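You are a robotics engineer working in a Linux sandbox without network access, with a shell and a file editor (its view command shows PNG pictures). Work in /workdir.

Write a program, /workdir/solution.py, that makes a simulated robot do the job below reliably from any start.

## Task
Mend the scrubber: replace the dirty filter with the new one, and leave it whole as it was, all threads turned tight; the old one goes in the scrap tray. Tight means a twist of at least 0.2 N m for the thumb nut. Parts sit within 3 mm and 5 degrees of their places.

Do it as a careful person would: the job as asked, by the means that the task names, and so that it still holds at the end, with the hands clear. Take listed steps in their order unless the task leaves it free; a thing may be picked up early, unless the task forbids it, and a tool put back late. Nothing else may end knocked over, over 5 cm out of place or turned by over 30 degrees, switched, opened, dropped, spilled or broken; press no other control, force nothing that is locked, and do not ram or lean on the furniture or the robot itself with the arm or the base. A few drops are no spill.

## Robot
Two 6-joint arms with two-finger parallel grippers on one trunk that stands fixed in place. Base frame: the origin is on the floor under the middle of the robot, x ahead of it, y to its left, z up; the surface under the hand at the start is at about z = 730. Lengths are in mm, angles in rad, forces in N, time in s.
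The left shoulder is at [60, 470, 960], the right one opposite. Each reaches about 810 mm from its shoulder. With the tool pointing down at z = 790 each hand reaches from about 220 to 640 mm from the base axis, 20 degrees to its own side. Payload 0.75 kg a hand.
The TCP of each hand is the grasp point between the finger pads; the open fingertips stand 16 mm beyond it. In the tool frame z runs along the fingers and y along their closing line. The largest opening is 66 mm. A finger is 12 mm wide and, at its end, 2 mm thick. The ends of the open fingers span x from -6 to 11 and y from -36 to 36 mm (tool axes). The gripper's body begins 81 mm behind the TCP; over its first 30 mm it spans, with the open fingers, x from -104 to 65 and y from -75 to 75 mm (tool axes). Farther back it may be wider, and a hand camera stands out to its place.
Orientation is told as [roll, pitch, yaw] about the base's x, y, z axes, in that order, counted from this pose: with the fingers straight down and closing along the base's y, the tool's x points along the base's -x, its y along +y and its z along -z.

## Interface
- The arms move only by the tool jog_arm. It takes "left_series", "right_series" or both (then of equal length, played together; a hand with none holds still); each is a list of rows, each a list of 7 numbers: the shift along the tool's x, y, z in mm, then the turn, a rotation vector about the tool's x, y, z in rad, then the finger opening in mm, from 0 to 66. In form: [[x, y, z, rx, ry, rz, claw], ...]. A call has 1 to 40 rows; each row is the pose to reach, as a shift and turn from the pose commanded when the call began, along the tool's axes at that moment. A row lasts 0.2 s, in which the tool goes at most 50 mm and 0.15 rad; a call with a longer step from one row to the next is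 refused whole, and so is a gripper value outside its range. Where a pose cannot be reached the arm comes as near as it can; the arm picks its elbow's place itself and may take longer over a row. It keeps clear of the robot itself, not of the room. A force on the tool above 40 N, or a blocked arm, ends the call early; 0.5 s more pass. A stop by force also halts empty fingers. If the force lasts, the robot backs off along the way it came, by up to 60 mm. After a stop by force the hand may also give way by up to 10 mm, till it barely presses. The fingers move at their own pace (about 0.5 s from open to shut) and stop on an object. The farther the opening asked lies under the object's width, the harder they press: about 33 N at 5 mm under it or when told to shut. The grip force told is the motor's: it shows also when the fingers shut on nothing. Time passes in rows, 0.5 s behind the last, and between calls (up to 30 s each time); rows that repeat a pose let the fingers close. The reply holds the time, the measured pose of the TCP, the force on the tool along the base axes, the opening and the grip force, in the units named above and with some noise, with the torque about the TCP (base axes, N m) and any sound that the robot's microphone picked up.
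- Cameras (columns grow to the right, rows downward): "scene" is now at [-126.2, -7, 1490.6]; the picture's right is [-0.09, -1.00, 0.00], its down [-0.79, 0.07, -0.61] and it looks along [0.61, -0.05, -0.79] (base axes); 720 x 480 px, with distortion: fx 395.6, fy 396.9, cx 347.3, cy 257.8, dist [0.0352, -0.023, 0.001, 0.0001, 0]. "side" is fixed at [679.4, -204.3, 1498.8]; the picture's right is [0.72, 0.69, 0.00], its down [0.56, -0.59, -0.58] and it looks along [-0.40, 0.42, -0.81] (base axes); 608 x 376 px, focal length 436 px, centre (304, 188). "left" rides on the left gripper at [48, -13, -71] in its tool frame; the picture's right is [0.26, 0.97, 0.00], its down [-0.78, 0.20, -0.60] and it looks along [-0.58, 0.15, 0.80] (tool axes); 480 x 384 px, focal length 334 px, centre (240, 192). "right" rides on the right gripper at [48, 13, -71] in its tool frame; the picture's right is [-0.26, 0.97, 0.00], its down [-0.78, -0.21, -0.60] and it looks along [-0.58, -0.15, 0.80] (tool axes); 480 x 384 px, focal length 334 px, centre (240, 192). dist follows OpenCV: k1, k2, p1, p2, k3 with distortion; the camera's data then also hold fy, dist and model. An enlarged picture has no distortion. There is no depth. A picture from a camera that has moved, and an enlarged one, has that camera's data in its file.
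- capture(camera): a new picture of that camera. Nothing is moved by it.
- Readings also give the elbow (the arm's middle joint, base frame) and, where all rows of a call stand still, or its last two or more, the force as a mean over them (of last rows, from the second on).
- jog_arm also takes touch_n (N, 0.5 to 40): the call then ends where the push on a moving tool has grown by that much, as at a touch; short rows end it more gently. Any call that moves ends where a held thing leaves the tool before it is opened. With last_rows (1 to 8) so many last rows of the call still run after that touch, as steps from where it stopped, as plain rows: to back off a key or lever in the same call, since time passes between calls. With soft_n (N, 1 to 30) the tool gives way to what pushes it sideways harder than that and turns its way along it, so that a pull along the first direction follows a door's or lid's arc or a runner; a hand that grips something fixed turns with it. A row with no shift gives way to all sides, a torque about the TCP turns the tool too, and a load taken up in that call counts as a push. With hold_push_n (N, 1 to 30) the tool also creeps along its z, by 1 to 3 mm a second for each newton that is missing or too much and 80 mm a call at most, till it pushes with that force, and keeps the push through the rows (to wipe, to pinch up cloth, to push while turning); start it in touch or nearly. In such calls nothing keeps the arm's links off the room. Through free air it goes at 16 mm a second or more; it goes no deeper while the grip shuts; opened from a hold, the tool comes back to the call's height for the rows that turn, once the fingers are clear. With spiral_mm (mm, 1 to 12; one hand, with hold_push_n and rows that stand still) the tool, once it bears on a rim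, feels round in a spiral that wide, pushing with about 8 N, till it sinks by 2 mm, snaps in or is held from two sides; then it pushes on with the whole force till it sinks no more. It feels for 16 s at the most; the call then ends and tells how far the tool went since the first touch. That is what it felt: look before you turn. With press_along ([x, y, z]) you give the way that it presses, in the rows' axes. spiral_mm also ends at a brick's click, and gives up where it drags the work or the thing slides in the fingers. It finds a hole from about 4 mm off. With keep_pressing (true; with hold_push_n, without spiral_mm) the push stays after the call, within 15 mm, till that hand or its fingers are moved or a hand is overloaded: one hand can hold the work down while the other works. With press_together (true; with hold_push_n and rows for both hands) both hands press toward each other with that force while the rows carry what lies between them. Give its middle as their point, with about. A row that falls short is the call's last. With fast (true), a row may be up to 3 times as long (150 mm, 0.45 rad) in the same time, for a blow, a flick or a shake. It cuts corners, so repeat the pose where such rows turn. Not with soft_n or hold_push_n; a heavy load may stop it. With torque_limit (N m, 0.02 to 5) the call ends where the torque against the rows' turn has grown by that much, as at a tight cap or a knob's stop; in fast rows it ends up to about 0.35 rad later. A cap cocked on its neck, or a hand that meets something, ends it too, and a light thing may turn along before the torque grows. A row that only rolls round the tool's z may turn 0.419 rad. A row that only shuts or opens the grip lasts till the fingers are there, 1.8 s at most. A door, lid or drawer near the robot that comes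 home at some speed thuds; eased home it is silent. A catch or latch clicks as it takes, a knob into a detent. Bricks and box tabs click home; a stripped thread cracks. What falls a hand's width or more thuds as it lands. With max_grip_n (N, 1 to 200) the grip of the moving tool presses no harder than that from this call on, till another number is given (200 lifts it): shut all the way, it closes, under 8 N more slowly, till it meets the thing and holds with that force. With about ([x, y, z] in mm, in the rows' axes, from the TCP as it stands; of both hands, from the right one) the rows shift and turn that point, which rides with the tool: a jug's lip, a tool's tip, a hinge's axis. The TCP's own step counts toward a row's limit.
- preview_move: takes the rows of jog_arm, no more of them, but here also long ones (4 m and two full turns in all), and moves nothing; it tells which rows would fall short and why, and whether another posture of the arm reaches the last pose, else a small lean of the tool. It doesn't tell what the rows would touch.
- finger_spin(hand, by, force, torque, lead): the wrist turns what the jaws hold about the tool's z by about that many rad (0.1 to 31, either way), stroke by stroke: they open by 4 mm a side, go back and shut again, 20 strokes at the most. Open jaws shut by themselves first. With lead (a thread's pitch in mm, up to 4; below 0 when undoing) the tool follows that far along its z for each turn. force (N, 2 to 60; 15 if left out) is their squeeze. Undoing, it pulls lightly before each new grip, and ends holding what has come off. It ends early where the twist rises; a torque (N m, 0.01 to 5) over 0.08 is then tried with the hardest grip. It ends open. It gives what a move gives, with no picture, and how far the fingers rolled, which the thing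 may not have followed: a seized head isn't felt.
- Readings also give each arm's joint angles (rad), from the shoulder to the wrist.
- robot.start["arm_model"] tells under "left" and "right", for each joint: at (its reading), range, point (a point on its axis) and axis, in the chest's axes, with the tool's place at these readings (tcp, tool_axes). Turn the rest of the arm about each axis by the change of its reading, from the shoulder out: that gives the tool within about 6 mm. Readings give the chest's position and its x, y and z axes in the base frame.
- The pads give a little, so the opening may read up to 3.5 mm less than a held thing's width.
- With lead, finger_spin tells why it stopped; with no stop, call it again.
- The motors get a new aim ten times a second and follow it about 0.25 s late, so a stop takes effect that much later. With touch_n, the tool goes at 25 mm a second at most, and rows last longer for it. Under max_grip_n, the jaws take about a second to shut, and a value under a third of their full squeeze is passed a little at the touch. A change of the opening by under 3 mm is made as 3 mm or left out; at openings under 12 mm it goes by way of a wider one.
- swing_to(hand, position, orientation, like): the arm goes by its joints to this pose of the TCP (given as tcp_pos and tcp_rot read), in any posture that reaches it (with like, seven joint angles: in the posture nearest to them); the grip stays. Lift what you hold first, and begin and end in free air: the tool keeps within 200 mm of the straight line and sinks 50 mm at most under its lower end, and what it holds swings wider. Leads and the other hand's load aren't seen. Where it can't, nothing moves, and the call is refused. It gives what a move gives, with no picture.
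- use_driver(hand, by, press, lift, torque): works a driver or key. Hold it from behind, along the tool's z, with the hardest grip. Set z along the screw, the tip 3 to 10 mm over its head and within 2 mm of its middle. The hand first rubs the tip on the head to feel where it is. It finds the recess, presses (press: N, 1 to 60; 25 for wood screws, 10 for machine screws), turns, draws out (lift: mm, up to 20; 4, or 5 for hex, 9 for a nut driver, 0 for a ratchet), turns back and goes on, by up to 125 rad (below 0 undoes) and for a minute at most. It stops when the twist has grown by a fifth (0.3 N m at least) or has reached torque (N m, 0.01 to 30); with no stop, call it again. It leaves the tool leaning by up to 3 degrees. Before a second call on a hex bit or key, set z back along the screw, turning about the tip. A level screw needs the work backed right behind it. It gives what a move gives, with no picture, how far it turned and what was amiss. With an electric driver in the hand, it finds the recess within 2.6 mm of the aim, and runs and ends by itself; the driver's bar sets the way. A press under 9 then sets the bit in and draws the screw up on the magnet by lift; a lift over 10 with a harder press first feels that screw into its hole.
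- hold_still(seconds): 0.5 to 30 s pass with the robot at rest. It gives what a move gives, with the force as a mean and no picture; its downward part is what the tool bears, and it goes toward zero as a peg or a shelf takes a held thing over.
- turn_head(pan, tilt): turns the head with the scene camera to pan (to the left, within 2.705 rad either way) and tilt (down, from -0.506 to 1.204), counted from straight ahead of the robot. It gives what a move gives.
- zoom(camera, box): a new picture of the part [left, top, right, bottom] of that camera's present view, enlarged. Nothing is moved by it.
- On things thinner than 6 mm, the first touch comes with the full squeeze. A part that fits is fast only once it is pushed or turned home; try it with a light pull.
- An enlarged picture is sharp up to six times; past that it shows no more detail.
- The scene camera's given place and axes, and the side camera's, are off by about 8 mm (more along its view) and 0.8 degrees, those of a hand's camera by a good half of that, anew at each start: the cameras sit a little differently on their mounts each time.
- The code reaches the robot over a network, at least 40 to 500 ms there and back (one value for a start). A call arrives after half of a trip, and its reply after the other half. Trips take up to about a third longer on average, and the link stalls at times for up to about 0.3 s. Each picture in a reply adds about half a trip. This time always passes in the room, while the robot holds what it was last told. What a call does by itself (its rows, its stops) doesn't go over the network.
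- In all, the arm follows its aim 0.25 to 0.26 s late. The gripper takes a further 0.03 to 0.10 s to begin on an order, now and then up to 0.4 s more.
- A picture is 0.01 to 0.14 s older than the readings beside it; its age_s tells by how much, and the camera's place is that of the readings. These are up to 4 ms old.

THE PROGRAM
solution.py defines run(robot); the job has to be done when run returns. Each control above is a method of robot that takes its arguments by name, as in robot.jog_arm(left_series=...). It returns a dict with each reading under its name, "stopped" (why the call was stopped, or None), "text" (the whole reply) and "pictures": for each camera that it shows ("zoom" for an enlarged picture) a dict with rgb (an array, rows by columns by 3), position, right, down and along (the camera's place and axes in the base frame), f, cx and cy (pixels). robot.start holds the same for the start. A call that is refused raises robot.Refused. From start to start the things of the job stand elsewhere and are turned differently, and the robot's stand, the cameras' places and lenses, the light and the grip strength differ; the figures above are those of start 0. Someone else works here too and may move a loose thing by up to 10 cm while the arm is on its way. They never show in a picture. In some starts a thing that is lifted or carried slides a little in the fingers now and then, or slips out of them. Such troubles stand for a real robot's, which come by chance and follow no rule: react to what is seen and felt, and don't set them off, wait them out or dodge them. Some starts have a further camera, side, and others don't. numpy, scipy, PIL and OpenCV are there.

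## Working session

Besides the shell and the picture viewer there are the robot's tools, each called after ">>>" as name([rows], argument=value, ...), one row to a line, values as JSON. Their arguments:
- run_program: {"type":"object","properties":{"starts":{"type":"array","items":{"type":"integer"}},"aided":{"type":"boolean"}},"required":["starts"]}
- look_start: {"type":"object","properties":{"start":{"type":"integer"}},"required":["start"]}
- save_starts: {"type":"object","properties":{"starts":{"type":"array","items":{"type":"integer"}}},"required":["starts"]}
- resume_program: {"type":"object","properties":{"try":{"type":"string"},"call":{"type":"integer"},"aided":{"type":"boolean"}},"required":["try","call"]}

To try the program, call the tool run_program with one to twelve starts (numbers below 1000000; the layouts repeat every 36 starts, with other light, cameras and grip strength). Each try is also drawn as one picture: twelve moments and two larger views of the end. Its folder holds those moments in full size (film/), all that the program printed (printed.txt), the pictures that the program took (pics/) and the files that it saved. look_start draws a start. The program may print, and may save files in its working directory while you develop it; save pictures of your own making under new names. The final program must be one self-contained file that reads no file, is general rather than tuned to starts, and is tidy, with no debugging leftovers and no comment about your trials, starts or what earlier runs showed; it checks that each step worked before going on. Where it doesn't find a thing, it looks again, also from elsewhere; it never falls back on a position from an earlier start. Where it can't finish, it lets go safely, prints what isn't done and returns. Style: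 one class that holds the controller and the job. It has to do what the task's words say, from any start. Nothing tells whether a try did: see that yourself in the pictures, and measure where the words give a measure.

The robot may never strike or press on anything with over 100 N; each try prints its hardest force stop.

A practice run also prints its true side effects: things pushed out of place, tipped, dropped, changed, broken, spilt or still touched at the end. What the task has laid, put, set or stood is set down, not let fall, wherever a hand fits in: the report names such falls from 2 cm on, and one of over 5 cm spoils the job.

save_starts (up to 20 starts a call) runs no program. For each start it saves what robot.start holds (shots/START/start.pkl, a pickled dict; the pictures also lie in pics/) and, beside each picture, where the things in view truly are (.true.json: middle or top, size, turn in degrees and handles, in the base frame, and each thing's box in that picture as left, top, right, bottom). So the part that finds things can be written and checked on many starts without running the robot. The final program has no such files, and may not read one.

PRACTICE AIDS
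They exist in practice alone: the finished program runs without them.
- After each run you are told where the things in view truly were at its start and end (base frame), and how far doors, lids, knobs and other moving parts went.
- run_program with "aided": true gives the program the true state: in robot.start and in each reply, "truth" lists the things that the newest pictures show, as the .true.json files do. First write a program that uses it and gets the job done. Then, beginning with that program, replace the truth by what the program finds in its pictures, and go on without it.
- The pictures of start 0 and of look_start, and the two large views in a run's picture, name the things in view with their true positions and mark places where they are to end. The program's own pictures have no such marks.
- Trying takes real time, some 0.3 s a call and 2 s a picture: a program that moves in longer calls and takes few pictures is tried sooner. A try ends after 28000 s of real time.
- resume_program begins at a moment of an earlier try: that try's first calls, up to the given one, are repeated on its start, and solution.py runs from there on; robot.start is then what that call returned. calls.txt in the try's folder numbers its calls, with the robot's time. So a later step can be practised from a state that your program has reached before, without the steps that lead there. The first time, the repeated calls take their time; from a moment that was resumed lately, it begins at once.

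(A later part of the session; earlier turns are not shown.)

>>> run_program(starts=[109,110,113,114,116,118,119,120,122,135,140,127], aided=true)

```text
start 109: the program ran to its end; ended at 1151 s after 718 calls; force stops 0; side effects: none; picture: runs/021_start109/film.png
truly, at the start (base frame, mm): filter middle [461.0, -3.0, 748.0], turned 141.0 degrees; carbon cartridge middle [430.0, 135.0, 796.0], turned -90.0 degrees; scrubber fan middle [430.0, 135.0, 815.0], turned -90.0 degrees; thumb nut middle [430.0, 171.0, 829.0], turned -90.0 degrees; thumb nut middle [430.0, 99.0, 829.0], turned -90.0 degrees; dirty filter middle [430.0, 135.0, 776.0], turned -90.0 degrees; scrap top [450.0, 300.0, 743.0], turned -90.0 degrees; pump spray bottle middle [340.0, 417.0, 785.0], turned -90.0 degrees; bed adhesive stick middle [340.0, 483.0, 773.0], turned -90.0 degrees; air scrubber base middle [430.0, 135.0, 785.0], turned -90.0 degrees; scrap tray middle [450.0, 300.0, 751.0], turned -90.0 degrees; adhesive cap middle [272.0, 415.0, 742.0], turned -90.0 degrees; yellow cloth middle [479.0, 515.0, 756.0], its own corners [[490.0, 519.0, 735.0], [581.0, 461.0, 772.0], [542.0, 478.0, 764.0], [406.0, 557.0, 731.0]], 22% lying open; cleaning caddy middle [375.0, -221.0, 747.0], turned -90.0 degrees; round dusting brush middle [552.0, -165.0, 773.0], turned -90.0 degrees; spray cap middle [272.0, 475.0, 743.0], turned -90.0 degrees
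truly, at the end (base frame, mm): filter middle [430.0, 135.0, 776.0], turned -90.0 degrees; carbon cartridge middle [431.0, 134.0, 796.0], turned -91.0 degrees; scrubber fan middle [431.0, 135.0, 815.0], turned 89.0 degrees; thumb nut middle [430.0, 171.0, 829.0], turned -62.0 degrees; thumb nut middle [430.0, 99.0, 829.0], turned -1.0 degrees; dirty filter middle [443.0, 302.0, 752.0], turned 0.0 degrees; scrap top [450.0, 300.0, 743.0], turned -90.0 degrees; pump spray bottle middle [340.0, 417.0, 785.0], turned -90.0 degrees; adhesive cap middle [272.0, 415.0, 742.0], turned -90.0 degrees; bed adhesive stick middle [340.0, 483.0, 773.0], turned -90.0 degrees; spray cap middle [272.0, 475.0, 743.0], turned -90.0 degrees; switch lead plug middle [326.0, -447.0, 735.0], turned 180.0 degrees; fan lead plug middle [238.0, -439.0, 735.0], turned 180.0 degrees; motor lead plug middle [282.0, -463.0, 735.0], turned 180.0 degrees; motor lead plug middle [438.0, -407.0, 735.0], turned -90.0 degrees; scrap tray middle [450.0, 300.0, 751.0], turned -90.0 degrees
718 The scrubber has its new filter, both nuts are tight and the dirty filter lies in the scrap tray.
718 t 1150.6 cpu 69

start 110: the program ran to its end; ended at 561 s after 377 calls; force stops 3, the hardest at 44 N; side effects: none; picture: runs/021_start110/film.png
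truly, at the start (base frame, mm): filter middle [316.0, -25.0, 748.0], turned -160.0 degrees; carbon cartridge middle [380.0, 85.0, 796.0], turned -90.0 degrees; scrubber fan middle [380.0, 85.0, 815.0], turned -90.0 degrees; thumb nut middle [380.0, 121.0, 829.0], turned -90.0 degrees; thumb nut middle [380.0, 49.0, 829.0], turned -90.0 degrees; dirty filter middle [380.0, 85.0, 776.0], turned -90.0 degrees; scrap top [400.0, 250.0, 743.0], turned -90.0 degrees; scrap tray middle [400.0, 250.0, 751.0], turned -90.0 degrees; pump spray bottle middle [290.0, 367.0, 785.0], turned -90.0 degrees; air scrubber base middle [380.0, 85.0, 785.0], turned -90.0 degrees; air scrubber project board middle [445.0, 85.0, 737.0], turned -90.0 degrees; bed adhesive stick middle [290.0, 433.0, 773.0], turned -90.0 degrees; adhesive cap middle [222.0, 365.0, 742.0], turned -90.0 degrees; scrubber leaflet middle [624.0, 85.0, 872.0], turned -90.0 degrees; spray cap middle [222.0, 425.0, 743.0], turned -90.0 degrees; yellow cloth middle [429.0, 465.0, 756.0], its own corners [[440.0, 469.0, 735.0], [531.0, 411.0, 772.0], [492.0, 428.0, 764.0], [356.0, 507.0, 731.0]], 22% lying open
truly, at the end (base frame, mm): filter middle [315.0, -25.0, 748.0], turned -161.0 degrees; carbon cartridge middle [381.0, 84.0, 796.0], turned -90.0 degrees; scrubber fan middle [381.0, 84.0, 815.0], turned -90.0 degrees; thumb nut middle [245.0, 118.0, 745.0], turned 168.0 degrees; thumb nut middle [382.0, -21.0, 745.0], turned 131.0 degrees; dirty filter middle [380.0, 84.0, 776.0], turned -90.0 degrees; scrap top [400.0, 250.0, 743.0], turned -90.0 degrees; pump spray bottle middle [290.0, 367.0, 785.0], turned -90.0 degrees; bed adhesive stick middle [290.0, 433.0, 773.0], turned -90.0 degrees; adhesive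 cap middle [222.0, 365.0, 742.0], turned -90.0 degrees; spray cap middle [222.0, 425.0, 743.0], turned -90.0 degrees; cleaning caddy middle [325.0, -271.0, 747.0], turned -90.0 degrees; motor lead plug middle [388.0, -457.0, 735.0], turned -90.0 degrees; yellow cloth middle [429.0, 465.0, 756.0], its own corners [[440.0, 469.0, 735.0], [531.0, 411.0, 772.0], [492.0, 428.0, 764.0], [356.0, 507.0, 731.0]], 22% lying open; switch lead plug middle [276.0, -497.0, 735.0], turned 180.0 degrees; scrap tray middle [400.0, 250.0, 751.0], turned -90.0 degrees
270 Trying again: the left hand was stopped.
301 Trying again: the right nut is not seen on its stud.
311 Trying again: the right nut is not on its stud.
332 Trying again: the fingers did not close on the right nut.
341 Trying again: the fingers did not close on the right nut.
351 Trying again: the left hand was stopped.
363 Trying again: the left hand was stopped.
374 Trying again: the left hand was stopped.
377 Stopped because it went wrong too often. Not done: take off the right nut; take off the fan; take off the cartridge; lay the dirty filter in the scrap tray; fit the new filter; fit the cartridge; fit the fan; tighten the left nut; tighten the right nut; check the work.
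377 t 561.1 cpu 45

start 113: the program ran to its end; ended at 547 s after 347 calls; force stops 0; side effects: none; picture: runs/021_start113/film.png
truly, at the start (base frame, mm): filter middle [348.0, -98.0, 748.0], turned 135.0 degrees; carbon cartridge middle [430.0, 35.0, 796.0], turned -90.0 degrees; scrubber fan middle [430.0, 35.0, 815.0], turned -90.0 degrees; thumb nut middle [430.0, 71.0, 829.0], turned -90.0 degrees; thumb nut middle [430.0, -1.0, 829.0], turned -90.0 degrees; dirty filter middle [430.0, 35.0, 776.0], turned -90.0 degrees; scrap top [450.0, 200.0, 743.0], turned -90.0 degrees; pump spray bottle middle [340.0, 317.0, 785.0], turned -90.0 degrees; air scrubber base middle [430.0, 35.0, 785.0], turned -90.0 degrees; scrap tray middle [450.0, 200.0, 751.0], turned -90.0 degrees; adhesive cap middle [272.0, 315.0, 742.0], turned -90.0 degrees; air scrubber project board middle [495.0, 35.0, 737.0], turned -90.0 degrees; bed adhesive stick middle [340.0, 383.0, 773.0], turned -90.0 degrees; spray cap middle [272.0, 375.0, 743.0], turned -90.0 degrees; cleaning caddy middle [375.0, -321.0, 747.0], turned -90.0 degrees; round dusting brush middle [552.0, -265.0, 773.0], turned -90.0 degrees
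truly, at the end (base frame, mm): filter middle [348.0, -98.0, 748.0], turned 135.0 degrees; carbon cartridge middle [430.0, 36.0, 796.0], turned -90.0 degrees; scrubber fan middle [430.0, 36.0, 815.0], turned -90.0 degrees; thumb nut middle [296.0, 66.0, 745.0], turned 167.0 degrees; thumb nut middle [411.0, 2.0, 836.0], turned 114.0 degrees; dirty filter middle [430.0, 36.0, 776.0], turned -90.0 degrees; scrap top [450.0, 200.0, 743.0], turned -90.0 degrees; pump spray bottle middle [340.0, 317.0, 785.0], turned -90.0 degrees; bed adhesive stick middle [340.0, 383.0, 773.0], turned -90.0 degrees; spray cap middle [272.0, 375.0, 743.0], turned -90.0 degrees; adhesive cap middle [272.0, 315.0, 742.0], turned -90.0 degrees; cleaning caddy middle [375.0, -321.0, 747.0], turned -90.0 degrees; yellow cloth middle [479.0, 415.0, 756.0], its own corners [[490.0, 419.0, 735.0], [581.0, 361.0, 772.0], [542.0, 378.0, 764.0], [405.0, 457.0, 731.0]], 22% lying open; fan lead plug middle [238.0, -539.0, 735.0], turned -180.0 degrees; switch lead plug middle [326.0, -547.0, 735.0], turned -180.0 degrees; motor lead plug middle [282.0, -563.0, 735.0], turned -180.0 degrees
281 Trying again: the right nut is not seen on its stud.
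292 Trying again: the right nut is not on its stud.
347 Stopped because the right nut was not found. Not done: take off the right nut; take off the fan; take off the cartridge; lay the dirty filter in the scrap tray; fit the new filter; fit the cartridge; fit the fan; tighten the left nut; tighten the right nut; check the work.
347 t 547.0 cpu 28

start 114: the program ran to its end; ended at 523 s after 338 calls; force stops 0; side effects: none; picture: runs/021_start114/film.png
truly, at the start (base frame, mm): filter middle [337.0, -69.0, 748.0], turned 106.0 degrees; carbon cartridge middle [430.0, 35.0, 796.0], turned -90.0 degrees; scrubber fan middle [430.0, 35.0, 815.0], turned -90.0 degrees; thumb nut middle [430.0, 71.0, 829.0], turned -90.0 degrees; thumb nut middle [430.0, -1.0, 829.0], turned -90.0 degrees; dirty filter middle [430.0, 35.0, 776.0], turned -90.0 degrees; scrap top [450.0, 200.0, 743.0], turned -90.0 degrees; pump spray bottle middle [340.0, 317.0, 785.0], turned -90.0 degrees; air scrubber base middle [430.0, 35.0, 785.0], turned -90.0 degrees; adhesive cap middle [272.0, 315.0, 742.0], turned -90.0 degrees; scrap tray middle [450.0, 200.0, 751.0], turned -90.0 degrees; bed adhesive stick middle [340.0, 383.0, 773.0], turned -90.0 degrees; cleaning caddy middle [375.0, -321.0, 747.0], turned -90.0 degrees; round dusting brush middle [552.0, -265.0, 773.0], turned -90.0 degrees; spray cap middle [272.0, 375.0, 743.0], turned -90.0 degrees; air scrubber project board middle [495.0, 35.0, 737.0], turned -90.0 degrees
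truly, at the end (base frame, mm): filter middle [337.0, -69.0, 748.0], turned 106.0 degrees; carbon cartridge middle [430.0, 35.0, 796.0], turned -89.0 degrees; scrubber fan middle [430.0, 35.0, 815.0], turned -89.0 degrees; thumb nut middle [296.0, 63.0, 745.0], turned 167.0 degrees; thumb nut middle [424.0, 3.0, 835.0], turned 87.0 degrees; dirty filter middle [430.0, 35.0, 776.0], turned -89.0 degrees; scrap top [450.0, 200.0, 743.0], turned -90.0 degrees; pump spray bottle middle [340.0, 317.0, 785.0], turned -90.0 degrees; bed adhesive stick middle [340.0, 383.0, 773.0], turned -90.0 degrees; spray cap middle [272.0, 375.0, 743.0], turned -90.0 degrees; adhesive cap middle [272.0, 315.0, 742.0], turned -90.0 degrees; cleaning caddy middle [375.0, -321.0, 747.0], turned -90.0 degrees; yellow cloth middle [479.0, 415.0, 756.0], its own corners [[490.0, 419.0, 735.0], [581.0, 361.0, 772.0], [542.0, 378.0, 764.0], [406.0, 457.0, 731.0]], 22% lying open; switch lead plug middle [326.0, -547.0, 735.0], turned 180.0 degrees; fan lead plug middle [238.0, -539.0, 735.0], turned 180.0 degrees; motor lead plug middle [438.0, -507.0, 735.0], turned -90.0 degrees
192 Trying again: the fingers did not close on the right nut.
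278 Trying again: the right nut is not seen on its stud.
287 Trying again: the right nut is not on its stud.
338 Stopped because the right nut was not found. Not done: take off the right nut; take off the fan; take off the cartridge; lay the dirty filter in the scrap tray; fit the new filter; fit the cartridge; fit the fan; tighten the left nut; tighten the right nut; check the work.
338 t 522.5 cpu 35

start 116: the program ran to its end; ended at 1491 s after 888 calls; force stops 0; side effects: none; picture: runs/021_start116/film.png
truly, at the start (base frame, mm): filter middle [471.0, -112.0, 748.0], turned 108.0 degrees; carbon cartridge middle [380.0, 35.0, 796.0], turned -90.0 degrees; scrubber fan middle [380.0, 35.0, 815.0], turned -90.0 degrees; thumb nut middle [380.0, 71.0, 829.0], turned -90.0 degrees; thumb nut middle [380.0, -1.0, 829.0], turned -90.0 degrees; dirty filter middle [380.0, 35.0, 776.0], turned -90.0 degrees; scrap top [400.0, 200.0, 743.0], turned -90.0 degrees; air scrubber base middle [380.0, 35.0, 785.0], turned -90.0 degrees; pump spray bottle middle [290.0, 317.0, 785.0], turned -90.0 degrees; scrap tray middle [400.0, 200.0, 751.0], turned -90.0 degrees; air scrubber project board middle [445.0, 35.0, 737.0], turned -90.0 degrees; bed adhesive stick middle [290.0, 383.0, 773.0], turned -90.0 degrees; yellow cloth middle [429.0, 415.0, 756.0], its own corners [[440.0, 419.0, 735.0], [531.0, 361.0, 772.0], [492.0, 378.0, 764.0], [356.0, 457.0, 731.0]], 22% lying open; round dusting brush middle [502.0, -265.0, 773.0], turned -90.0 degrees; rag tray middle [460.0, 387.0, 747.0], turned -90.0 degrees; adhesive cap middle [222.0, 315.0, 742.0], turned -90.0 degrees
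truly, at the end (base frame, mm): filter middle [380.0, 36.0, 776.0], turned 89.0 degrees; carbon cartridge middle [380.0, 36.0, 796.0], turned -91.0 degrees; scrubber fan middle [380.0, 35.0, 815.0], turned 89.0 degrees; thumb nut middle [380.0, 71.0, 829.0], turned -25.0 degrees; thumb nut middle [379.0, -1.0, 829.0], turned -78.0 degrees; dirty filter middle [398.0, 204.0, 752.0], turned 0.0 degrees; scrap top [400.0, 200.0, 743.0], turned -90.0 degrees; pump spray bottle middle [290.0, 317.0, 785.0], turned -90.0 degrees; bed adhesive stick middle [290.0, 383.0, 773.0], turned -90.0 degrees; spray cap middle [222.0, 375.0, 743.0], turned -90.0 degrees; adhesive cap middle [222.0, 315.0, 742.0], turned -90.0 degrees; cleaning caddy middle [325.0, -321.0, 747.0], turned -90.0 degrees; yellow cloth middle [429.0, 415.0, 756.0], its own corners [[440.0, 419.0, 735.0], [531.0, 361.0, 772.0], [492.0, 378.0, 764.0], [356.0, 457.0, 731.0]], 22% lying open; rag tray middle [460.0, 387.0, 747.0], turned -90.0 degrees; motor lead plug middle [388.0, -507.0, 735.0], turned -90.0 degrees; scrap tray middle [400.0, 200.0, 751.0], turned -90.0 degrees
486 Trying again: the fingers did not come round the left nut.
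506 Trying again: the fingers did not come round the left nut.
524 Trying again: the fingers did not come round the left nut.
540 Trying again: the fingers did not come round the left nut.
888 The scrubber has its new filter, both nuts are tight and the dirty filter lies in the scrap tray.
888 t 1491.1 cpu 55

start 118: the program ran to its end; ended at 1150 s after 819 calls; force stops 0; side effects: none; picture: runs/021_start118/film.png
truly, at the start (base frame, mm): filter middle [491.0, -92.0, 748.0], turned -132.0 degrees; carbon cartridge middle [430.0, 35.0, 796.0], turned -90.0 degrees; scrubber fan middle [430.0, 35.0, 815.0], turned -90.0 degrees; thumb nut middle [430.0, 71.0, 829.0], turned -90.0 degrees; thumb nut middle [430.0, -1.0, 829.0], turned -90.0 degrees; dirty filter middle [430.0, 35.0, 776.0], turned -90.0 degrees; scrap top [450.0, 200.0, 743.0], turned -90.0 degrees; pump spray bottle middle [340.0, 317.0, 785.0], turned -90.0 degrees; air scrubber base middle [430.0, 35.0, 785.0], turned -90.0 degrees; cleaning caddy middle [375.0, -321.0, 747.0], turned -90.0 degrees; scrap tray middle [450.0, 200.0, 751.0], turned -90.0 degrees; adhesive cap middle [272.0, 315.0, 742.0], turned -90.0 degrees; round dusting brush middle [552.0, -265.0, 773.0], turned -90.0 degrees; air scrubber project board middle [495.0, 35.0, 737.0], turned -90.0 degrees; bed adhesive stick middle [340.0, 383.0, 773.0], turned -90.0 degrees; spray cap middle [272.0, 375.0, 743.0], turned -90.0 degrees
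truly, at the end (base frame, mm): filter middle [430.0, 36.0, 776.0], turned 89.0 degrees; carbon cartridge middle [430.0, 36.0, 796.0], turned -91.0 degrees; scrubber fan middle [430.0, 35.0, 815.0], turned -91.0 degrees; thumb nut middle [430.0, 71.0, 829.0], turned -70.0 degrees; thumb nut middle [429.0, -1.0, 829.0], turned 39.0 degrees; dirty filter middle [450.0, 200.0, 752.0], turned 1.0 degrees; scrap top [450.0, 200.0, 743.0], turned -90.0 degrees; pump spray bottle middle [340.0, 317.0, 785.0], turned -90.0 degrees; bed adhesive stick middle [340.0, 383.0, 773.0], turned -90.0 degrees; spray cap middle [272.0, 375.0, 743.0], turned -90.0 degrees; adhesive cap middle [272.0, 315.0, 742.0], turned -90.0 degrees; cleaning caddy middle [375.0, -321.0, 747.0], turned -90.0 degrees; yellow cloth middle [479.0, 415.0, 756.0], its own corners [[490.0, 419.0, 735.0], [581.0, 361.0, 772.0], [542.0, 378.0, 764.0], [406.0, 457.0, 731.0]], 22% lying open; fan lead plug middle [238.0, -539.0, 735.0], turned 180.0 degrees; switch lead plug middle [326.0, -547.0, 735.0], turned 180.0 degrees; motor lead plug middle [282.0, -563.0, 735.0], turned 180.0 degrees
819 The scrubber has its new filter, both nuts are tight and the dirty filter lies in the scrap tray.
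819 t 1149.7 cpu 56

start 119: the program ran to its end; ended at 1272 s after 793 calls; force stops 0; side effects: none; picture: runs/021_start119/film.png
truly, at the start (base frame, mm): filter middle [380.0, -63.0, 748.0], turned -105.0 degrees; carbon cartridge middle [430.0, 85.0, 796.0], turned -90.0 degrees; scrubber fan middle [430.0, 85.0, 815.0], turned -90.0 degrees; thumb nut middle [430.0, 121.0, 829.0], turned -90.0 degrees; thumb nut middle [430.0, 49.0, 829.0], turned -90.0 degrees; dirty filter middle [430.0, 85.0, 776.0], turned -90.0 degrees; scrap top [450.0, 250.0, 743.0], turned -90.0 degrees; air scrubber base middle [430.0, 85.0, 785.0], turned -90.0 degrees; pump spray bottle middle [340.0, 367.0, 785.0], turned -90.0 degrees; scrap tray middle [450.0, 250.0, 751.0], turned -90.0 degrees; bed adhesive stick middle [340.0, 433.0, 773.0], turned -90.0 degrees; yellow cloth middle [479.0, 465.0, 756.0], its own corners [[490.0, 469.0, 735.0], [581.0, 411.0, 772.0], [542.0, 428.0, 764.0], [406.0, 507.0, 731.0]], 22% lying open; air scrubber project board middle [495.0, 85.0, 737.0], turned -90.0 degrees; rag tray middle [510.0, 437.0, 747.0], turned -90.0 degrees; adhesive cap middle [272.0, 365.0, 742.0], turned -90.0 degrees; cleaning caddy middle [375.0, -271.0, 747.0], turned -90.0 degrees
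truly, at the end (base frame, mm): filter middle [429.0, 86.0, 776.0], turned 90.0 degrees; carbon cartridge middle [430.0, 84.0, 796.0], turned -90.0 degrees; scrubber fan middle [429.0, 85.0, 815.0], turned -90.0 degrees; thumb nut middle [430.0, 121.0, 829.0], turned -66.0 degrees; thumb nut middle [430.0, 49.0, 829.0], turned -70.0 degrees; dirty filter middle [450.0, 255.0, 752.0], turned 0.0 degrees; scrap top [450.0, 250.0, 743.0], turned -90.0 degrees; pump spray bottle middle [340.0, 367.0, 785.0], turned -90.0 degrees; bed adhesive stick middle [340.0, 433.0, 773.0], turned -90.0 degrees; adhesive cap middle [272.0, 365.0, 742.0], turned -90.0 degrees; spray cap middle [272.0, 425.0, 743.0], turned -90.0 degrees; cleaning caddy middle [375.0, -271.0, 747.0], turned -90.0 degrees; switch lead plug middle [326.0, -497.0, 735.0], turned 180.0 degrees; fan lead plug middle [238.0, -489.0, 735.0], turned 180.0 degrees; motor lead plug middle [282.0, -513.0, 735.0], turned 180.0 degrees; scrap tray middle [450.0, 250.0, 751.0], turned -90.0 degrees
627 Trying again: the fingers did not come round the right nut.
793 The scrubber has its new filter, both nuts are tight and the dirty filter lies in the scrap tray.
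793 t 1272.2 cpu 67

start 120: the program ran to its end; ended at 1322 s after 787 calls; force stops 0; side effects: none; picture: runs/021_start120/film.png
truly, at the start (base frame, mm): filter middle [327.0, -21.0, 748.0], turned -80.0 degrees; carbon cartridge middle [430.0, 35.0, 796.0], turned -90.0 degrees; scrubber fan middle [430.0, 35.0, 815.0], turned -90.0 degrees; thumb nut middle [430.0, 71.0, 829.0], turned -90.0 degrees; thumb nut middle [430.0, -1.0, 829.0], turned -90.0 degrees; dirty filter middle [430.0, 35.0, 776.0], turned -90.0 degrees; scrap top [450.0, 200.0, 743.0], turned -90.0 degrees; pump spray bottle middle [340.0, 317.0, 785.0], turned -90.0 degrees; air scrubber base middle [430.0, 35.0, 785.0], turned -90.0 degrees; bed adhesive stick middle [340.0, 383.0, 773.0], turned -90.0 degrees; scrap tray middle [450.0, 200.0, 751.0], turned -90.0 degrees; adhesive cap middle [272.0, 315.0, 742.0], turned -90.0 degrees; spray cap middle [272.0, 375.0, 743.0], turned -90.0 degrees; air scrubber project board middle [495.0, 35.0, 737.0], turned -90.0 degrees; cleaning caddy middle [375.0, -321.0, 747.0], turned -90.0 degrees; round dusting brush middle [552.0, -265.0, 773.0], turned -90.0 degrees
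truly, at the end (base frame, mm): filter middle [429.0, 36.0, 776.0], turned -90.0 degrees; carbon cartridge middle [429.0, 36.0, 796.0], turned -90.0 degrees; scrubber fan middle [429.0, 36.0, 815.0], turned -90.0 degrees; thumb nut middle [430.0, 71.0, 829.0], turned -71.0 degrees; thumb nut middle [429.0, -1.0, 829.0], turned -104.0 degrees; dirty filter middle [447.0, 203.0, 752.0], turned 1.0 degrees; scrap top [450.0, 200.0, 743.0], turned -90.0 degrees; pump spray bottle middle [340.0, 317.0, 785.0], turned -90.0 degrees; bed adhesive stick middle [340.0, 383.0, 773.0], turned -90.0 degrees; spray cap middle [272.0, 375.0, 743.0], turned -90.0 degrees; adhesive cap middle [272.0, 315.0, 742.0], turned -90.0 degrees; cleaning caddy middle [375.0, -321.0, 747.0], turned -90.0 degrees; yellow cloth middle [479.0, 415.0, 756.0], its own corners [[490.0, 419.0, 735.0], [581.0, 361.0, 772.0], [542.0, 378.0, 764.0], [406.0, 457.0, 731.0]], 22% lying open; fan lead plug middle [238.0, -539.0, 735.0], turned 180.0 degrees; switch lead plug middle [326.0, -547.0, 735.0], turned 180.0 degrees; motor lead plug middle [282.0, -563.0, 735.0], turned 180.0 degrees
698 Trying again: the fingers did not close on the right nut.
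787 The scrubber has its new filter, both nuts are tight and the dirty filter lies in the scrap tray.
787 t 1321.6 cpu 56

start 122: the program ran to its end; ended at 1229 s after 860 calls; force stops 0; side effects: none; picture: runs/021_start122/film.png
truly, at the start (base frame, mm): filter middle [392.0, -82.0, 748.0], turned 4.0 degrees; carbon cartridge middle [430.0, 35.0, 796.0], turned -90.0 degrees; scrubber fan middle [430.0, 35.0, 815.0], turned -90.0 degrees; thumb nut middle [430.0, 71.0, 829.0], turned -90.0 degrees; thumb nut middle [430.0, -1.0, 829.0], turned -90.0 degrees; dirty filter middle [430.0, 35.0, 776.0], turned -90.0 degrees; scrap top [450.0, 200.0, 743.0], turned -90.0 degrees; pump spray bottle middle [340.0, 317.0, 785.0], turned -90.0 degrees; scrap tray middle [450.0, 200.0, 751.0], turned -90.0 degrees; adhesive cap middle [272.0, 315.0, 742.0], turned -90.0 degrees; air scrubber base middle [430.0, 35.0, 785.0], turned -90.0 degrees; bed adhesive stick middle [340.0, 383.0, 773.0], turned -90.0 degrees; spray cap middle [272.0, 375.0, 743.0], turned -90.0 degrees; air scrubber project board middle [495.0, 35.0, 737.0], turned -90.0 degrees; yellow cloth middle [479.0, 415.0, 756.0], its own corners [[490.0, 419.0, 735.0], [581.0, 361.0, 772.0], [542.0, 378.0, 764.0], [406.0, 457.0, 731.0]], 22% lying open; rag tray middle [510.0, 387.0, 747.0], turned -90.0 degrees
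truly, at the end (base frame, mm): filter middle [430.0, 34.0, 776.0], turned -90.0 degrees; carbon cartridge middle [429.0, 35.0, 796.0], turned -91.0 degrees; scrubber fan middle [430.0, 35.0, 815.0], turned -90.0 degrees; thumb nut middle [430.0, 71.0, 829.0], turned -65.0 degrees; thumb nut middle [429.0, -1.0, 829.0], turned 149.0 degrees; dirty filter middle [453.0, 202.0, 752.0], turned 0.0 degrees; scrap top [450.0, 200.0, 743.0], turned -90.0 degrees; pump spray bottle middle [340.0, 317.0, 785.0], turned -90.0 degrees; bed adhesive stick middle [340.0, 383.0, 773.0], turned -90.0 degrees; spray cap middle [272.0, 375.0, 743.0], turned -90.0 degrees; adhesive cap middle [272.0, 315.0, 742.0], turned -90.0 degrees; cleaning caddy middle [375.0, -321.0, 747.0], turned -90.0 degrees; yellow cloth middle [479.0, 415.0, 756.0], its own corners [[490.0, 419.0, 735.0], [581.0, 361.0, 772.0], [542.0, 378.0, 764.0], [406.0, 457.0, 731.0]], 22% lying open; switch lead plug middle [326.0, -547.0, 735.0], turned 180.0 degrees; fan lead plug middle [238.0, -539.0, 735.0], turned 180.0 degrees; scrap tray middle [450.0, 200.0, 751.0], turned -90.0 degrees
197 Trying again: the left hand was stopped.
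274 Trying again: the hand did not come round the right nut.
502 Trying again: the fan sticks on the studs.
860 The scrubber has its new filter, both nuts are tight and the dirty filter lies in the scrap tray.
860 t 1229.0 cpu 60

start 135: the program ran to its end; ended at 1367 s after 800 calls; force stops 0; side effects: none; picture: runs/021_start135/film.png
truly, at the start (base frame, mm): filter middle [361.0, -173.0, 748.0], turned -10.0 degrees; carbon cartridge middle [430.0, 35.0, 796.0], turned -90.0 degrees; scrubber fan middle [430.0, 35.0, 815.0], turned -90.0 degrees; thumb nut middle [430.0, 71.0, 829.0], turned -90.0 degrees; thumb nut middle [430.0, -1.0, 829.0], turned -90.0 degrees; dirty filter middle [430.0, 35.0, 776.0], turned -90.0 degrees; scrap top [434.0, 164.0, 743.0], turned 93.0 degrees; pump spray bottle middle [340.0, 317.0, 785.0], turned -90.0 degrees; scrap tray middle [434.0, 164.0, 751.0], turned 93.0 degrees; air scrubber base middle [430.0, 35.0, 785.0], turned -90.0 degrees; adhesive cap middle [272.0, 315.0, 742.0], turned -90.0 degrees; bed adhesive stick middle [340.0, 383.0, 773.0], turned -90.0 degrees; spray cap middle [272.0, 375.0, 743.0], turned -90.0 degrees; air scrubber project board middle [495.0, 35.0, 737.0], turned -90.0 degrees; cleaning caddy middle [375.0, -321.0, 747.0], turned -90.0 degrees; round dusting brush middle [552.0, -265.0, 773.0], turned -90.0 degrees
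truly, at the end (base frame, mm): filter middle [430.0, 35.0, 776.0], turned -91.0 degrees; carbon cartridge middle [429.0, 35.0, 796.0], turned -91.0 degrees; scrubber fan middle [429.0, 35.0, 815.0], turned 89.0 degrees; thumb nut middle [430.0, 72.0, 829.0], turned -70.0 degrees; thumb nut middle [429.0, 0.0, 829.0], turned -108.0 degrees; dirty filter middle [433.0, 170.0, 752.0], turned 3.0 degrees; scrap top [434.0, 164.0, 743.0], turned 93.0 degrees; pump spray bottle middle [340.0, 317.0, 785.0], turned -90.0 degrees; bed adhesive stick middle [340.0, 383.0, 773.0], turned -90.0 degrees; spray cap middle [272.0, 375.0, 743.0], turned -90.0 degrees; adhesive cap middle [272.0, 315.0, 742.0], turned -90.0 degrees; cleaning caddy middle [375.0, -321.0, 747.0], turned -90.0 degrees; yellow cloth middle [479.0, 415.0, 756.0], its own corners [[490.0, 419.0, 735.0], [581.0, 361.0, 772.0], [542.0, 378.0, 764.0], [405.0, 457.0, 731.0]], 22% lying open; fan lead plug middle [238.0, -539.0, 735.0], turned -180.0 degrees; switch lead plug middle [326.0, -547.0, 735.0], turned -180.0 degrees; motor lead plug middle [282.0, -563.0, 735.0], turned -180.0 degrees
246 Trying again: the right nut is not seen on its stud.
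262 Trying again: the left hand was stopped.
270 Trying again: the right nut is not on its stud.
800 The scrubber has its new filter, both nuts are tight and the dirty filter lies in the scrap tray.
800 t 1367.0 cpu 62

start 140: the program ran to its end; ended at 1451 s after 809 calls; force stops 0; side effects: none; picture: runs/021_start140/film.png
truly, at the start (base frame, mm): filter middle [337.0, -10.0, 748.0], turned -110.0 degrees; carbon cartridge middle [430.0, 35.0, 796.0], turned -90.0 degrees; scrubber fan middle [430.0, 35.0, 815.0], turned -90.0 degrees; thumb nut middle [430.0, 71.0, 829.0], turned -90.0 degrees; thumb nut middle [430.0, -1.0, 829.0], turned -90.0 degrees; dirty filter middle [430.0, 35.0, 776.0], turned -90.0 degrees; scrap top [450.0, 200.0, 743.0], turned -90.0 degrees; air scrubber base middle [430.0, 35.0, 785.0], turned -90.0 degrees; pump spray bottle middle [340.0, 317.0, 785.0], turned -90.0 degrees; scrap tray middle [450.0, 200.0, 751.0], turned -90.0 degrees; air scrubber project board middle [495.0, 35.0, 737.0], turned -90.0 degrees; adhesive cap middle [272.0, 315.0, 742.0], turned -90.0 degrees; bed adhesive stick middle [340.0, 383.0, 773.0], turned -90.0 degrees; cleaning caddy middle [375.0, -321.0, 747.0], turned -90.0 degrees; round dusting brush middle [552.0, -265.0, 773.0], turned -90.0 degrees; spray cap middle [272.0, 375.0, 743.0], turned -90.0 degrees
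truly, at the end (base frame, mm): filter middle [430.0, 34.0, 776.0], turned -90.0 degrees; carbon cartridge middle [430.0, 34.0, 796.0], turned 90.0 degrees; scrubber fan middle [430.0, 34.0, 815.0], turned -90.0 degrees; thumb nut middle [430.0, 71.0, 829.0], turned -71.0 degrees; thumb nut middle [429.0, -1.0, 829.0], turned 89.0 degrees; dirty filter middle [448.0, 202.0, 752.0], turned 0.0 degrees; scrap top [450.0, 200.0, 743.0], turned -90.0 degrees; pump spray bottle middle [340.0, 317.0, 785.0], turned -90.0 degrees; bed adhesive stick middle [340.0, 383.0, 773.0], turned -90.0 degrees; spray cap middle [272.0, 375.0, 743.0], turned -90.0 degrees; adhesive cap middle [272.0, 315.0, 742.0], turned -90.0 degrees; cleaning caddy middle [375.0, -321.0, 747.0], turned -90.0 degrees; yellow cloth middle [479.0, 415.0, 756.0], its own corners [[490.0, 419.0, 735.0], [581.0, 361.0, 772.0], [542.0, 378.0, 764.0], [406.0, 457.0, 731.0]], 22% lying open; switch lead plug middle [326.0, -547.0, 735.0], turned 180.0 degrees; fan lead plug middle [238.0, -539.0, 735.0], turned 180.0 degrees; scrap tray middle [450.0, 200.0, 751.0], turned -90.0 degrees
181 Trying again: the left hand was stopped.
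346 Trying again: the cartridge slipped out of the hand.
383 Trying again: the dirty filter slipped out of the hand.
809 The scrubber has its new filter, both nuts are tight and the dirty filter lies in the scrap tray.
809 t 1450.5 cpu 85

start 127: the program ran to its end; ended at 1116 s after 765 calls; force stops 0; side effects: none; picture: runs/021_start127/film.png
truly, at the start (base frame, mm): filter middle [482.0, -151.0, 748.0], turned 82.0 degrees; carbon cartridge middle [430.0, 35.0, 796.0], turned -90.0 degrees; scrubber fan middle [430.0, 35.0, 815.0], turned -90.0 degrees; thumb nut middle [430.0, 71.0, 829.0], turned -90.0 degrees; thumb nut middle [430.0, -1.0, 829.0], turned -90.0 degrees; dirty filter middle [430.0, 35.0, 776.0], turned -90.0 degrees; scrap top [450.0, 200.0, 743.0], turned -90.0 degrees; scrap tray middle [450.0, 200.0, 751.0], turned -90.0 degrees; air scrubber base middle [430.0, 35.0, 785.0], turned -90.0 degrees; pump spray bottle middle [340.0, 317.0, 785.0], turned -90.0 degrees; air scrubber project board middle [495.0, 35.0, 737.0], turned -90.0 degrees; adhesive cap middle [272.0, 315.0, 742.0], turned -90.0 degrees; bed adhesive stick middle [340.0, 383.0, 773.0], turned -90.0 degrees; spray cap middle [272.0, 375.0, 743.0], turned -90.0 degrees; scrubber leaflet middle [674.0, 35.0, 872.0], turned -90.0 degrees; yellow cloth middle [479.0, 415.0, 756.0], its own corners [[490.0, 419.0, 735.0], [581.0, 361.0, 772.0], [542.0, 378.0, 764.0], [406.0, 457.0, 731.0]], 22% lying open
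truly, at the end (base frame, mm): filter middle [429.0, 36.0, 776.0], turned -91.0 degrees; carbon cartridge middle [429.0, 36.0, 796.0], turned -90.0 degrees; scrubber fan middle [430.0, 36.0, 815.0], turned 90.0 degrees; thumb nut middle [430.0, 71.0, 829.0], turned -71.0 degrees; thumb nut middle [429.0, -1.0, 829.0], turned -90.0 degrees; dirty filter middle [446.0, 201.0, 752.0], turned 1.0 degrees; scrap top [450.0, 200.0, 743.0], turned -90.0 degrees; pump spray bottle middle [340.0, 317.0, 785.0], turned -90.0 degrees; bed adhesive stick middle [340.0, 383.0, 773.0], turned -90.0 degrees; spray cap middle [272.0, 375.0, 743.0], turned -90.0 degrees; adhesive cap middle [272.0, 315.0, 742.0], turned -90.0 degrees; cleaning caddy middle [375.0, -321.0, 747.0], turned -90.0 degrees; yellow cloth middle [479.0, 415.0, 756.0], its own corners [[490.0, 419.0, 735.0], [581.0, 361.0, 772.0], [542.0, 378.0, 764.0], [406.0, 457.0, 731.0]], 22% lying open; fan lead plug middle [238.0, -539.0, 735.0], turned 180.0 degrees; switch lead plug middle [326.0, -547.0, 735.0], turned 180.0 degrees; motor lead plug middle [282.0, -563.0, 735.0], turned 180.0 degrees
677 Trying again: the fingers did not close on the right nut.
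765 The scrubber has its new filter, both nuts are tight and the dirty filter lies in the scrap tray.
765 t 1116.0 cpu 60
```

```bash
cd /workdir/dev && mkdir -p v6 && cp see.py cat.py ctl.py eye.py job.py devmain.py v6/ && cat tr.sh && ./tr.sh 021_start113 235 300 170
```

```text
#!/bin/bash
# tr.sh run from to : trace lines between call numbers
awk -v a=$2 -v b=$3 '{ if ($1 ~ /^[0-9]+$/) c=$1; if (c>=a && c<=b) print }' /workdir/runs/$1*/trace.txt | sed 's/  */ /g; s/\[ /[/g; s/ \]/]/g' | cut -c1-${4:-170}
237 t362 settle 2 True [-0.1 0.1 -0.8 1.3 1. -0.]
238 t364 roll J7 -2.746 gap 25.2 8.0 F [5.9, -7.1, 7.2] M 0.0 [430.3 5.6 845.9]
240 t368 TRUE nut 429,0,834,73,0
240 t368 roll J7 2.737 gap 25.2 8.2 F [3.7, -2.6, 5.7] M -0.01 [431.9 6.7 843.8]
244 t373 lift 2 -0.1
246 t376 sight left True #56 0.63 [-1.4 -0.1 0. 0.2 0.8 -0.1] s14 [431.2 40.5 739.6] -89.4 [-12 -2 5 0 7 -35] 
246 t376 rise 3.44 exp 4.42 #57 0.58 [-0.1 0.5 -1. -0. 0. 0.]
250 t382 settle 3 True [1.2 -0.4 -1.6 0.6 0.3 0.1]
251 t384 roll J7 -2.746 gap 25.2 7.7 F [-7.4, 8.2, -0.5] M 0.0 [428.8 6.3 849.9]
253 t388 TRUE fan 427,36,816,-90,1; nut 427,0,835,18,1
253 t388 roll J7 2.742 gap 25.4 8.7 F [2.2, -2.6, 3.1] M -0.05 [429.9 6.4 846.5]
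254 t389 TRUE nut 429,0,835,18,0
255 t390 TRUE fan 429,36,815,-90,0
256 t391 lift 1 7.3
258 t395 sight left True #58 0.64 [0.5 0.1 0. 0.1 -0.1 0.1] s1 [431.1 40.4 739.7] -89.3 [-12 -3 6 0 8 -35] 
258 t395 rise 4.89 exp 5.29 #59 0.60 [0.2 0.7 -0.4 -0.1 -0.1 -0.]
263 t402 settle 4 True [0.8 -1.1 3.3 0.7 0.4 0.]
264 t404 roll J7 -2.746 gap 25.4 8.5 F [6.6, -8.5, 5.8] M -0.01 [429.6 6.3 844.]
266 t408 TRUE nut 429,0,835,-27,0
266 t408 roll J7 2.741 gap 25.4 8.2 F [2.3, -2.0, 3.3] M -0.02 [431.5 6.3 842.2]
270 t412 lift 2 3.7
272 t416 sight left True #60 0.68 [-1. 0. 0.1 0.1 0.5 -0.] s6 [431. 40.5 739.7] -89.2 [-12 -3 5 1 7 -34] 
272 t416 rise 6.35 exp 6.16 #61 0.56 [-0.3 0.6 0.2 0. -0. -0.]
274 t419 settle 1 True [1.3 0.2 -2.1 1.2 1.1 0.3]
275 t421 TRUE nut 429,-1,835,-24,0
275 t421 roll J7 -2.745 gap 25.4 8.9 F [-1.8, 3.9, 2.5] M -0.04 [429.5 5.1 854.4]
276 t423 TRUE base 428,36,787,-90,3; fan 426,37,817,-90,3; cart 427,37,798,-90,3; old 428,36,778,-91,3; nut 425,0,838,132,4
276 t423 roll J7 -0.021 gap 25.4 8.1 F [-6.4, 7.4, -0.4] M -0.03 [428.7 3.1 857.3]
277 t424 TRUE base 430,36,785,-90,0; fan 430,36,815,-90,0; cart 430,36,796,-90,0; old 430,36,776,-90,0
278 t425 TRUE nut 411,2,836,114,90
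279 t426 lift 1 2.1
281 t427 sight left True #62 0.52 [0.8 0.6 -0.1 -0.5 -0.3 -0.4] s7 [431.8 40.1 739.5] -89.4 [-12 -1 3 0 7 -33] 
281 t427 rise None exp 6.60 #63 0.11 [-0.2 0.2 0.6 0. 0. 0.]
>>> Trying again: the right nut is not seen on its stud.
283 t432 move [428.3 5.5 888.] [1.6 -2.4 8.7 1. 0.8 -0.] [5.7, -7.1, -1.4]
285 t434 sight left True #65 0.68 [0.5 0.1 0.2 -0.3 -0.9 -0.4] s13 [432.2 40.6 739.1] -89.7 [-12 4 -3 -3 12 -32] 
285 t434 ===== 2 take off the right nut
287 t441 sight left True #66 0.66 [0.2 -0.4 0. -0.5 -0.4 0.2] s10 [432.5 40.7 739.1] -89.6 [-12 4 -3 -4 12 -34] 
290 t446 settle 3 True [0.2 -1.2 3.8 1.7 1.4 0.2]
291 t446 sight left True #67 0.63 [-0.7 -0.2 -0.8 -0.5 0.3 -0.] s5 [433. 40.5 739.3] -89.6 [-11 2 -4 -5 11 -34] 
292 t446 sight left True #68 0.63 [-0.1 -0. -0.1 -0.3 0.1 -0.] s2 [433.3 40.3 739.3] -89.7 [-11 2 -5 -5 10 -34] 
292 t446 rise None exp 6.60 #69 0.16 [-0.2 -0.1 0.4 0. -0. -0.]
>>> Trying again: the right nut is not on its stud.
294 t451 move [433. 4.7 904.4] [0.3 0.3 -1.2 2. 1.4 -0.2] [6.6, -7.1, -0.1]
294 t451 ===== 2 take off the right nut
296 t456 spots right nut 0.08 [441.5 13.9 823.2] y-90 t0.0
298 t458 look left right nut False #71 0.20 [-3.3 5.5 1.8 -0.2 0. 0.] [433.1 76.3 829.3] y-90 t0.0
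300 t460 look left right nut False #72 0.29 [-9.5 4.5 -1.3 0.1 -0.2 0.] [433.5 4.3 829.3] y-90 t0.0
```

```bash
cd /workdir/dev && ./tr.sh 021_start114 165 200 170; echo ...; ./tr.sh 021_start114 250 290 170
```

```text
169 t253 lift 3 1.2
171 t256 sight left True #48 0.63 [-0.2 -0.1 -0.1 0.1 0.4 -0.3] s4 [424.9 36.2 739.4] -90.1 [-17 -13 16 40 20 -39] 
171 t256 rise 1.31 exp 1.01 #49 0.56 [0.1 0.4 0.3 -0. -0. -0.]
175 t261 settle 3 True [0.9 0.5 2.9 0.1 -0.1 0.3]
176 t263 TRUE base 429,35,788,-90,1; fan 429,34,818,-90,1; cart 429,34,799,-90,1; old 429,34,779,-90,1; nut 429,-1,834,-87,1
176 t263 roll J7 -2.751 gap 25.3 9.6 F [-6.1, 10.7, -3.4] M -0.02 [422.1 1.6 843.2]
177 t267 TRUE base 429,35,785,-90,0; fan 428,34,815,-90,0; cart 429,34,796,-90,0; old 429,34,776,-90,0; nut 429,-1,831,-134,0
177 t267 roll J7 2.747 gap 25.3 9.4 F [1.6, -1.3, 0.5] M -0.02 [423.9 1.9 841.]
180 t270 lift 1 2.9
182 t273 sight left True #50 0.64 [0.8 -0.6 0.2 0.3 0.2 0.2] s6 [424.3 35.6 739.5] -89.9 [-18 -13 16 41 21 -39] 
182 t273 rise 2.17 exp 1.89 #51 0.48 [0.3 0.5 0.3 -0.1 -0. -0.]
186 t278 settle 3 True [1. -0.1 3.4 0.2 0. 0.]
187 t280 TRUE nut 429,0,833,-134,1
187 t280 roll J7 -2.748 gap 25.3 8.1 F [-6.1, 6.6, -1.4] M -0.03 [421.4 3. 841.2]
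188 t281 TRUE nut 430,-1,831,-134,0
191 t285 settle 2 True [0.1 -0.2 -1.5 1.1 1.2 0.1]
192 t288 roll J7 -2.752 gap 0.0 6.2 F [2.3, -3.6, -1.2] M -0.01 [423.8 -0.1 854.9]
>>> Trying again: the fingers did not close on the right nut.
193 t291 move [423. -0.4 896.1] [0.8 0.3 -1.2 1.1 0.7 0.] [5.7, -6.2, -0.8]
195 t296 sight left True #53 0.61 [-0.9 -0.3 -0.1 0.3 0.7 0.1] s9 [424. 35.3 739.6] -89.7 [-18 -14 17 43 18 -39] 
195 t296 ===== 2 take off the right nut
197 t304 sight left True #54 0.55 [0.5 0.6 -0.3 0.3 -0.1 -0.2] s2 [423.9 35.3 739.7] -89.9 [-18 -14 17 43 20 -38] 
198 t306 settle 1 True [-0.1 0.4 1.3 1.9 1.5 0.1]
199 t306 sight left True #55 0.58 [-0.4 0.2 -0.2 0.3 0.1 -0.1] s3 [423.7 35.5 739.8] -89.9 [-18 -15 18 44 20 -38] 
200 t306 sight left True #56 0.58 [-0.1 0.2 -0.1 0.3 0.1 0.] s2 [423.5 35.6 739.8] -89.9 [-18 -15 18 45 21 -38] 
200 t306 rise 0.41 exp 1.89 #57 0.53 [-0.1 0.3 -1.5 -0.1 -0.1 -0.]
...
250 t380 settle 3 True [-0.2 -0.1 1.5 0.5 0.5 0.1]
251 t382 roll J7 -2.745 gap 25.3 8.4 F [-4.0, 6.4, -0.7] M 0.04 [422.5 0.8 849.2]
252 t385 TRUE nut 429,0,835,27,0
252 t385 roll J7 2.747 gap 25.3 8.0 F [6.6, -6.5, 6.5] M -0.04 [424.4 1.1 847.8]
256 t390 lift 2 2.1
258 t393 sight left True #64 0.66 [-0.2 -0. 0.2 -0.2 -0. -0.] s1 [423.7 35.3 739.6] -89.9 [-18 -14 17 45 19 -38] 
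258 t393 rise 5.26 exp 5.38 #65 0.54 [-0.2 0.4 -0.1 -0.1 0. -0.]
261 t397 settle 2 True [-0.2 0.1 -0.5 0.7 0.5 0.]
262 t399 roll J7 -2.747 gap 25.1 10.3 F [3.1, -2.6, 8.1] M -0.01 [423.4 0.1 851.9]
263 t403 TRUE nut 429,-1,835,-20,0
263 t403 roll J7 2.751 gap 25.3 10.4 F [5.9, -6.1, 8.4] M 0.01 [424.4 0.1 850.6]
266 t406 lift 1 0.2
268 t409 sight left True #66 0.64 [-0. 0.1 0.1 0. 0.1 -0.2] s1 [423.7 35.2 739.6] -90.1 [-18 -14 17 45 19 -38] 
268 t409 rise 6.28 exp 6.26 #67 0.54 [-0.1 0.6 0. -0. -0.2 -0.]
271 t413 settle 2 True [0.6 0.1 -0.2 0.7 0.3 0.1]
272 t415 TRUE nut 430,-1,837,-19,0
272 t415 roll J7 -2.751 gap 25.1 9.8 F [-6.9, 9.6, 0.4] M 0.01 [421.6 0.9 852.]
273 t417 TRUE cart 430,35,796,-89,0; nut 425,2,840,101,0
273 t417 roll J7 -0.616 gap 25.3 10.3 F [-7.2, 8.7, -0.5] M -0.01 [420.3 -0.6 852.7]
274 t418 TRUE nut 425,2,838,102,0
275 t419 TRUE nut 424,3,835,87,58
276 t420 lift 1 1.7
278 t421 sight left True #68 0.55 [0.1 0.2 0. -0.6 -0.3 0.7] s11 [424.3 35.2 739.7] -89.7 [-17 -13 15 43 20 -37] 
278 t421 rise None exp 6.60 #69 0.16 [-0.1 -0.1 -0.2 -0. -0. -0.]
>>> Trying again: the right nut is not seen on its stud.
280 t426 move [418.7 1. 899.6] [2.3 -2.3 1.6 1.8 1.2 0.] [7.4, -10.4, 0.4]
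282 t428 sight left True #71 0.65 [-0.7 -0.9 0.7 -0.1 0.5 0.3] s4 [424. 34.9 740.] -89.3 [-17 -12 16 43 16 -35] 
282 t428 ===== 2 take off the right nut
284 t435 sight left True #72 0.68 [0.3 0.4 -0.5 0.1 0.5 0.1] s5 [424.2 34.2 740.2] -89.2 [-17 -14 15 44 16 -34] 
285 t437 settle 1 True [0.5 0.8 -0.6 2.5 1.9 0.2]
286 t437 sight left True #73 0.59 [-0.2 0.2 -0.2 0. 0. -0.] s0 [424.4 34.3 740.2] -89.2 [-17 -14 15 44 16 -34] 
287 t437 sight left True #74 0.61 [0.1 -0. -0.1 0. 0.2 -0.] s0 [424.4 34.1 740.3] -89.2 [-17 -14 15 44 16 -34] 
287 t437 rise None exp 6.60 #75 0.25 [-0.1 -0.6 3.9 0. 0. 0.]
>>> Trying again: the right nut is not on its stud.
289 t442 move [422.1 -2.1 904.9] [1.6 -0.6 1.6 1. 0.8 0.] [3.8, -4.7, -1.5]
289 t442 ===== 2 take off the right nut
```

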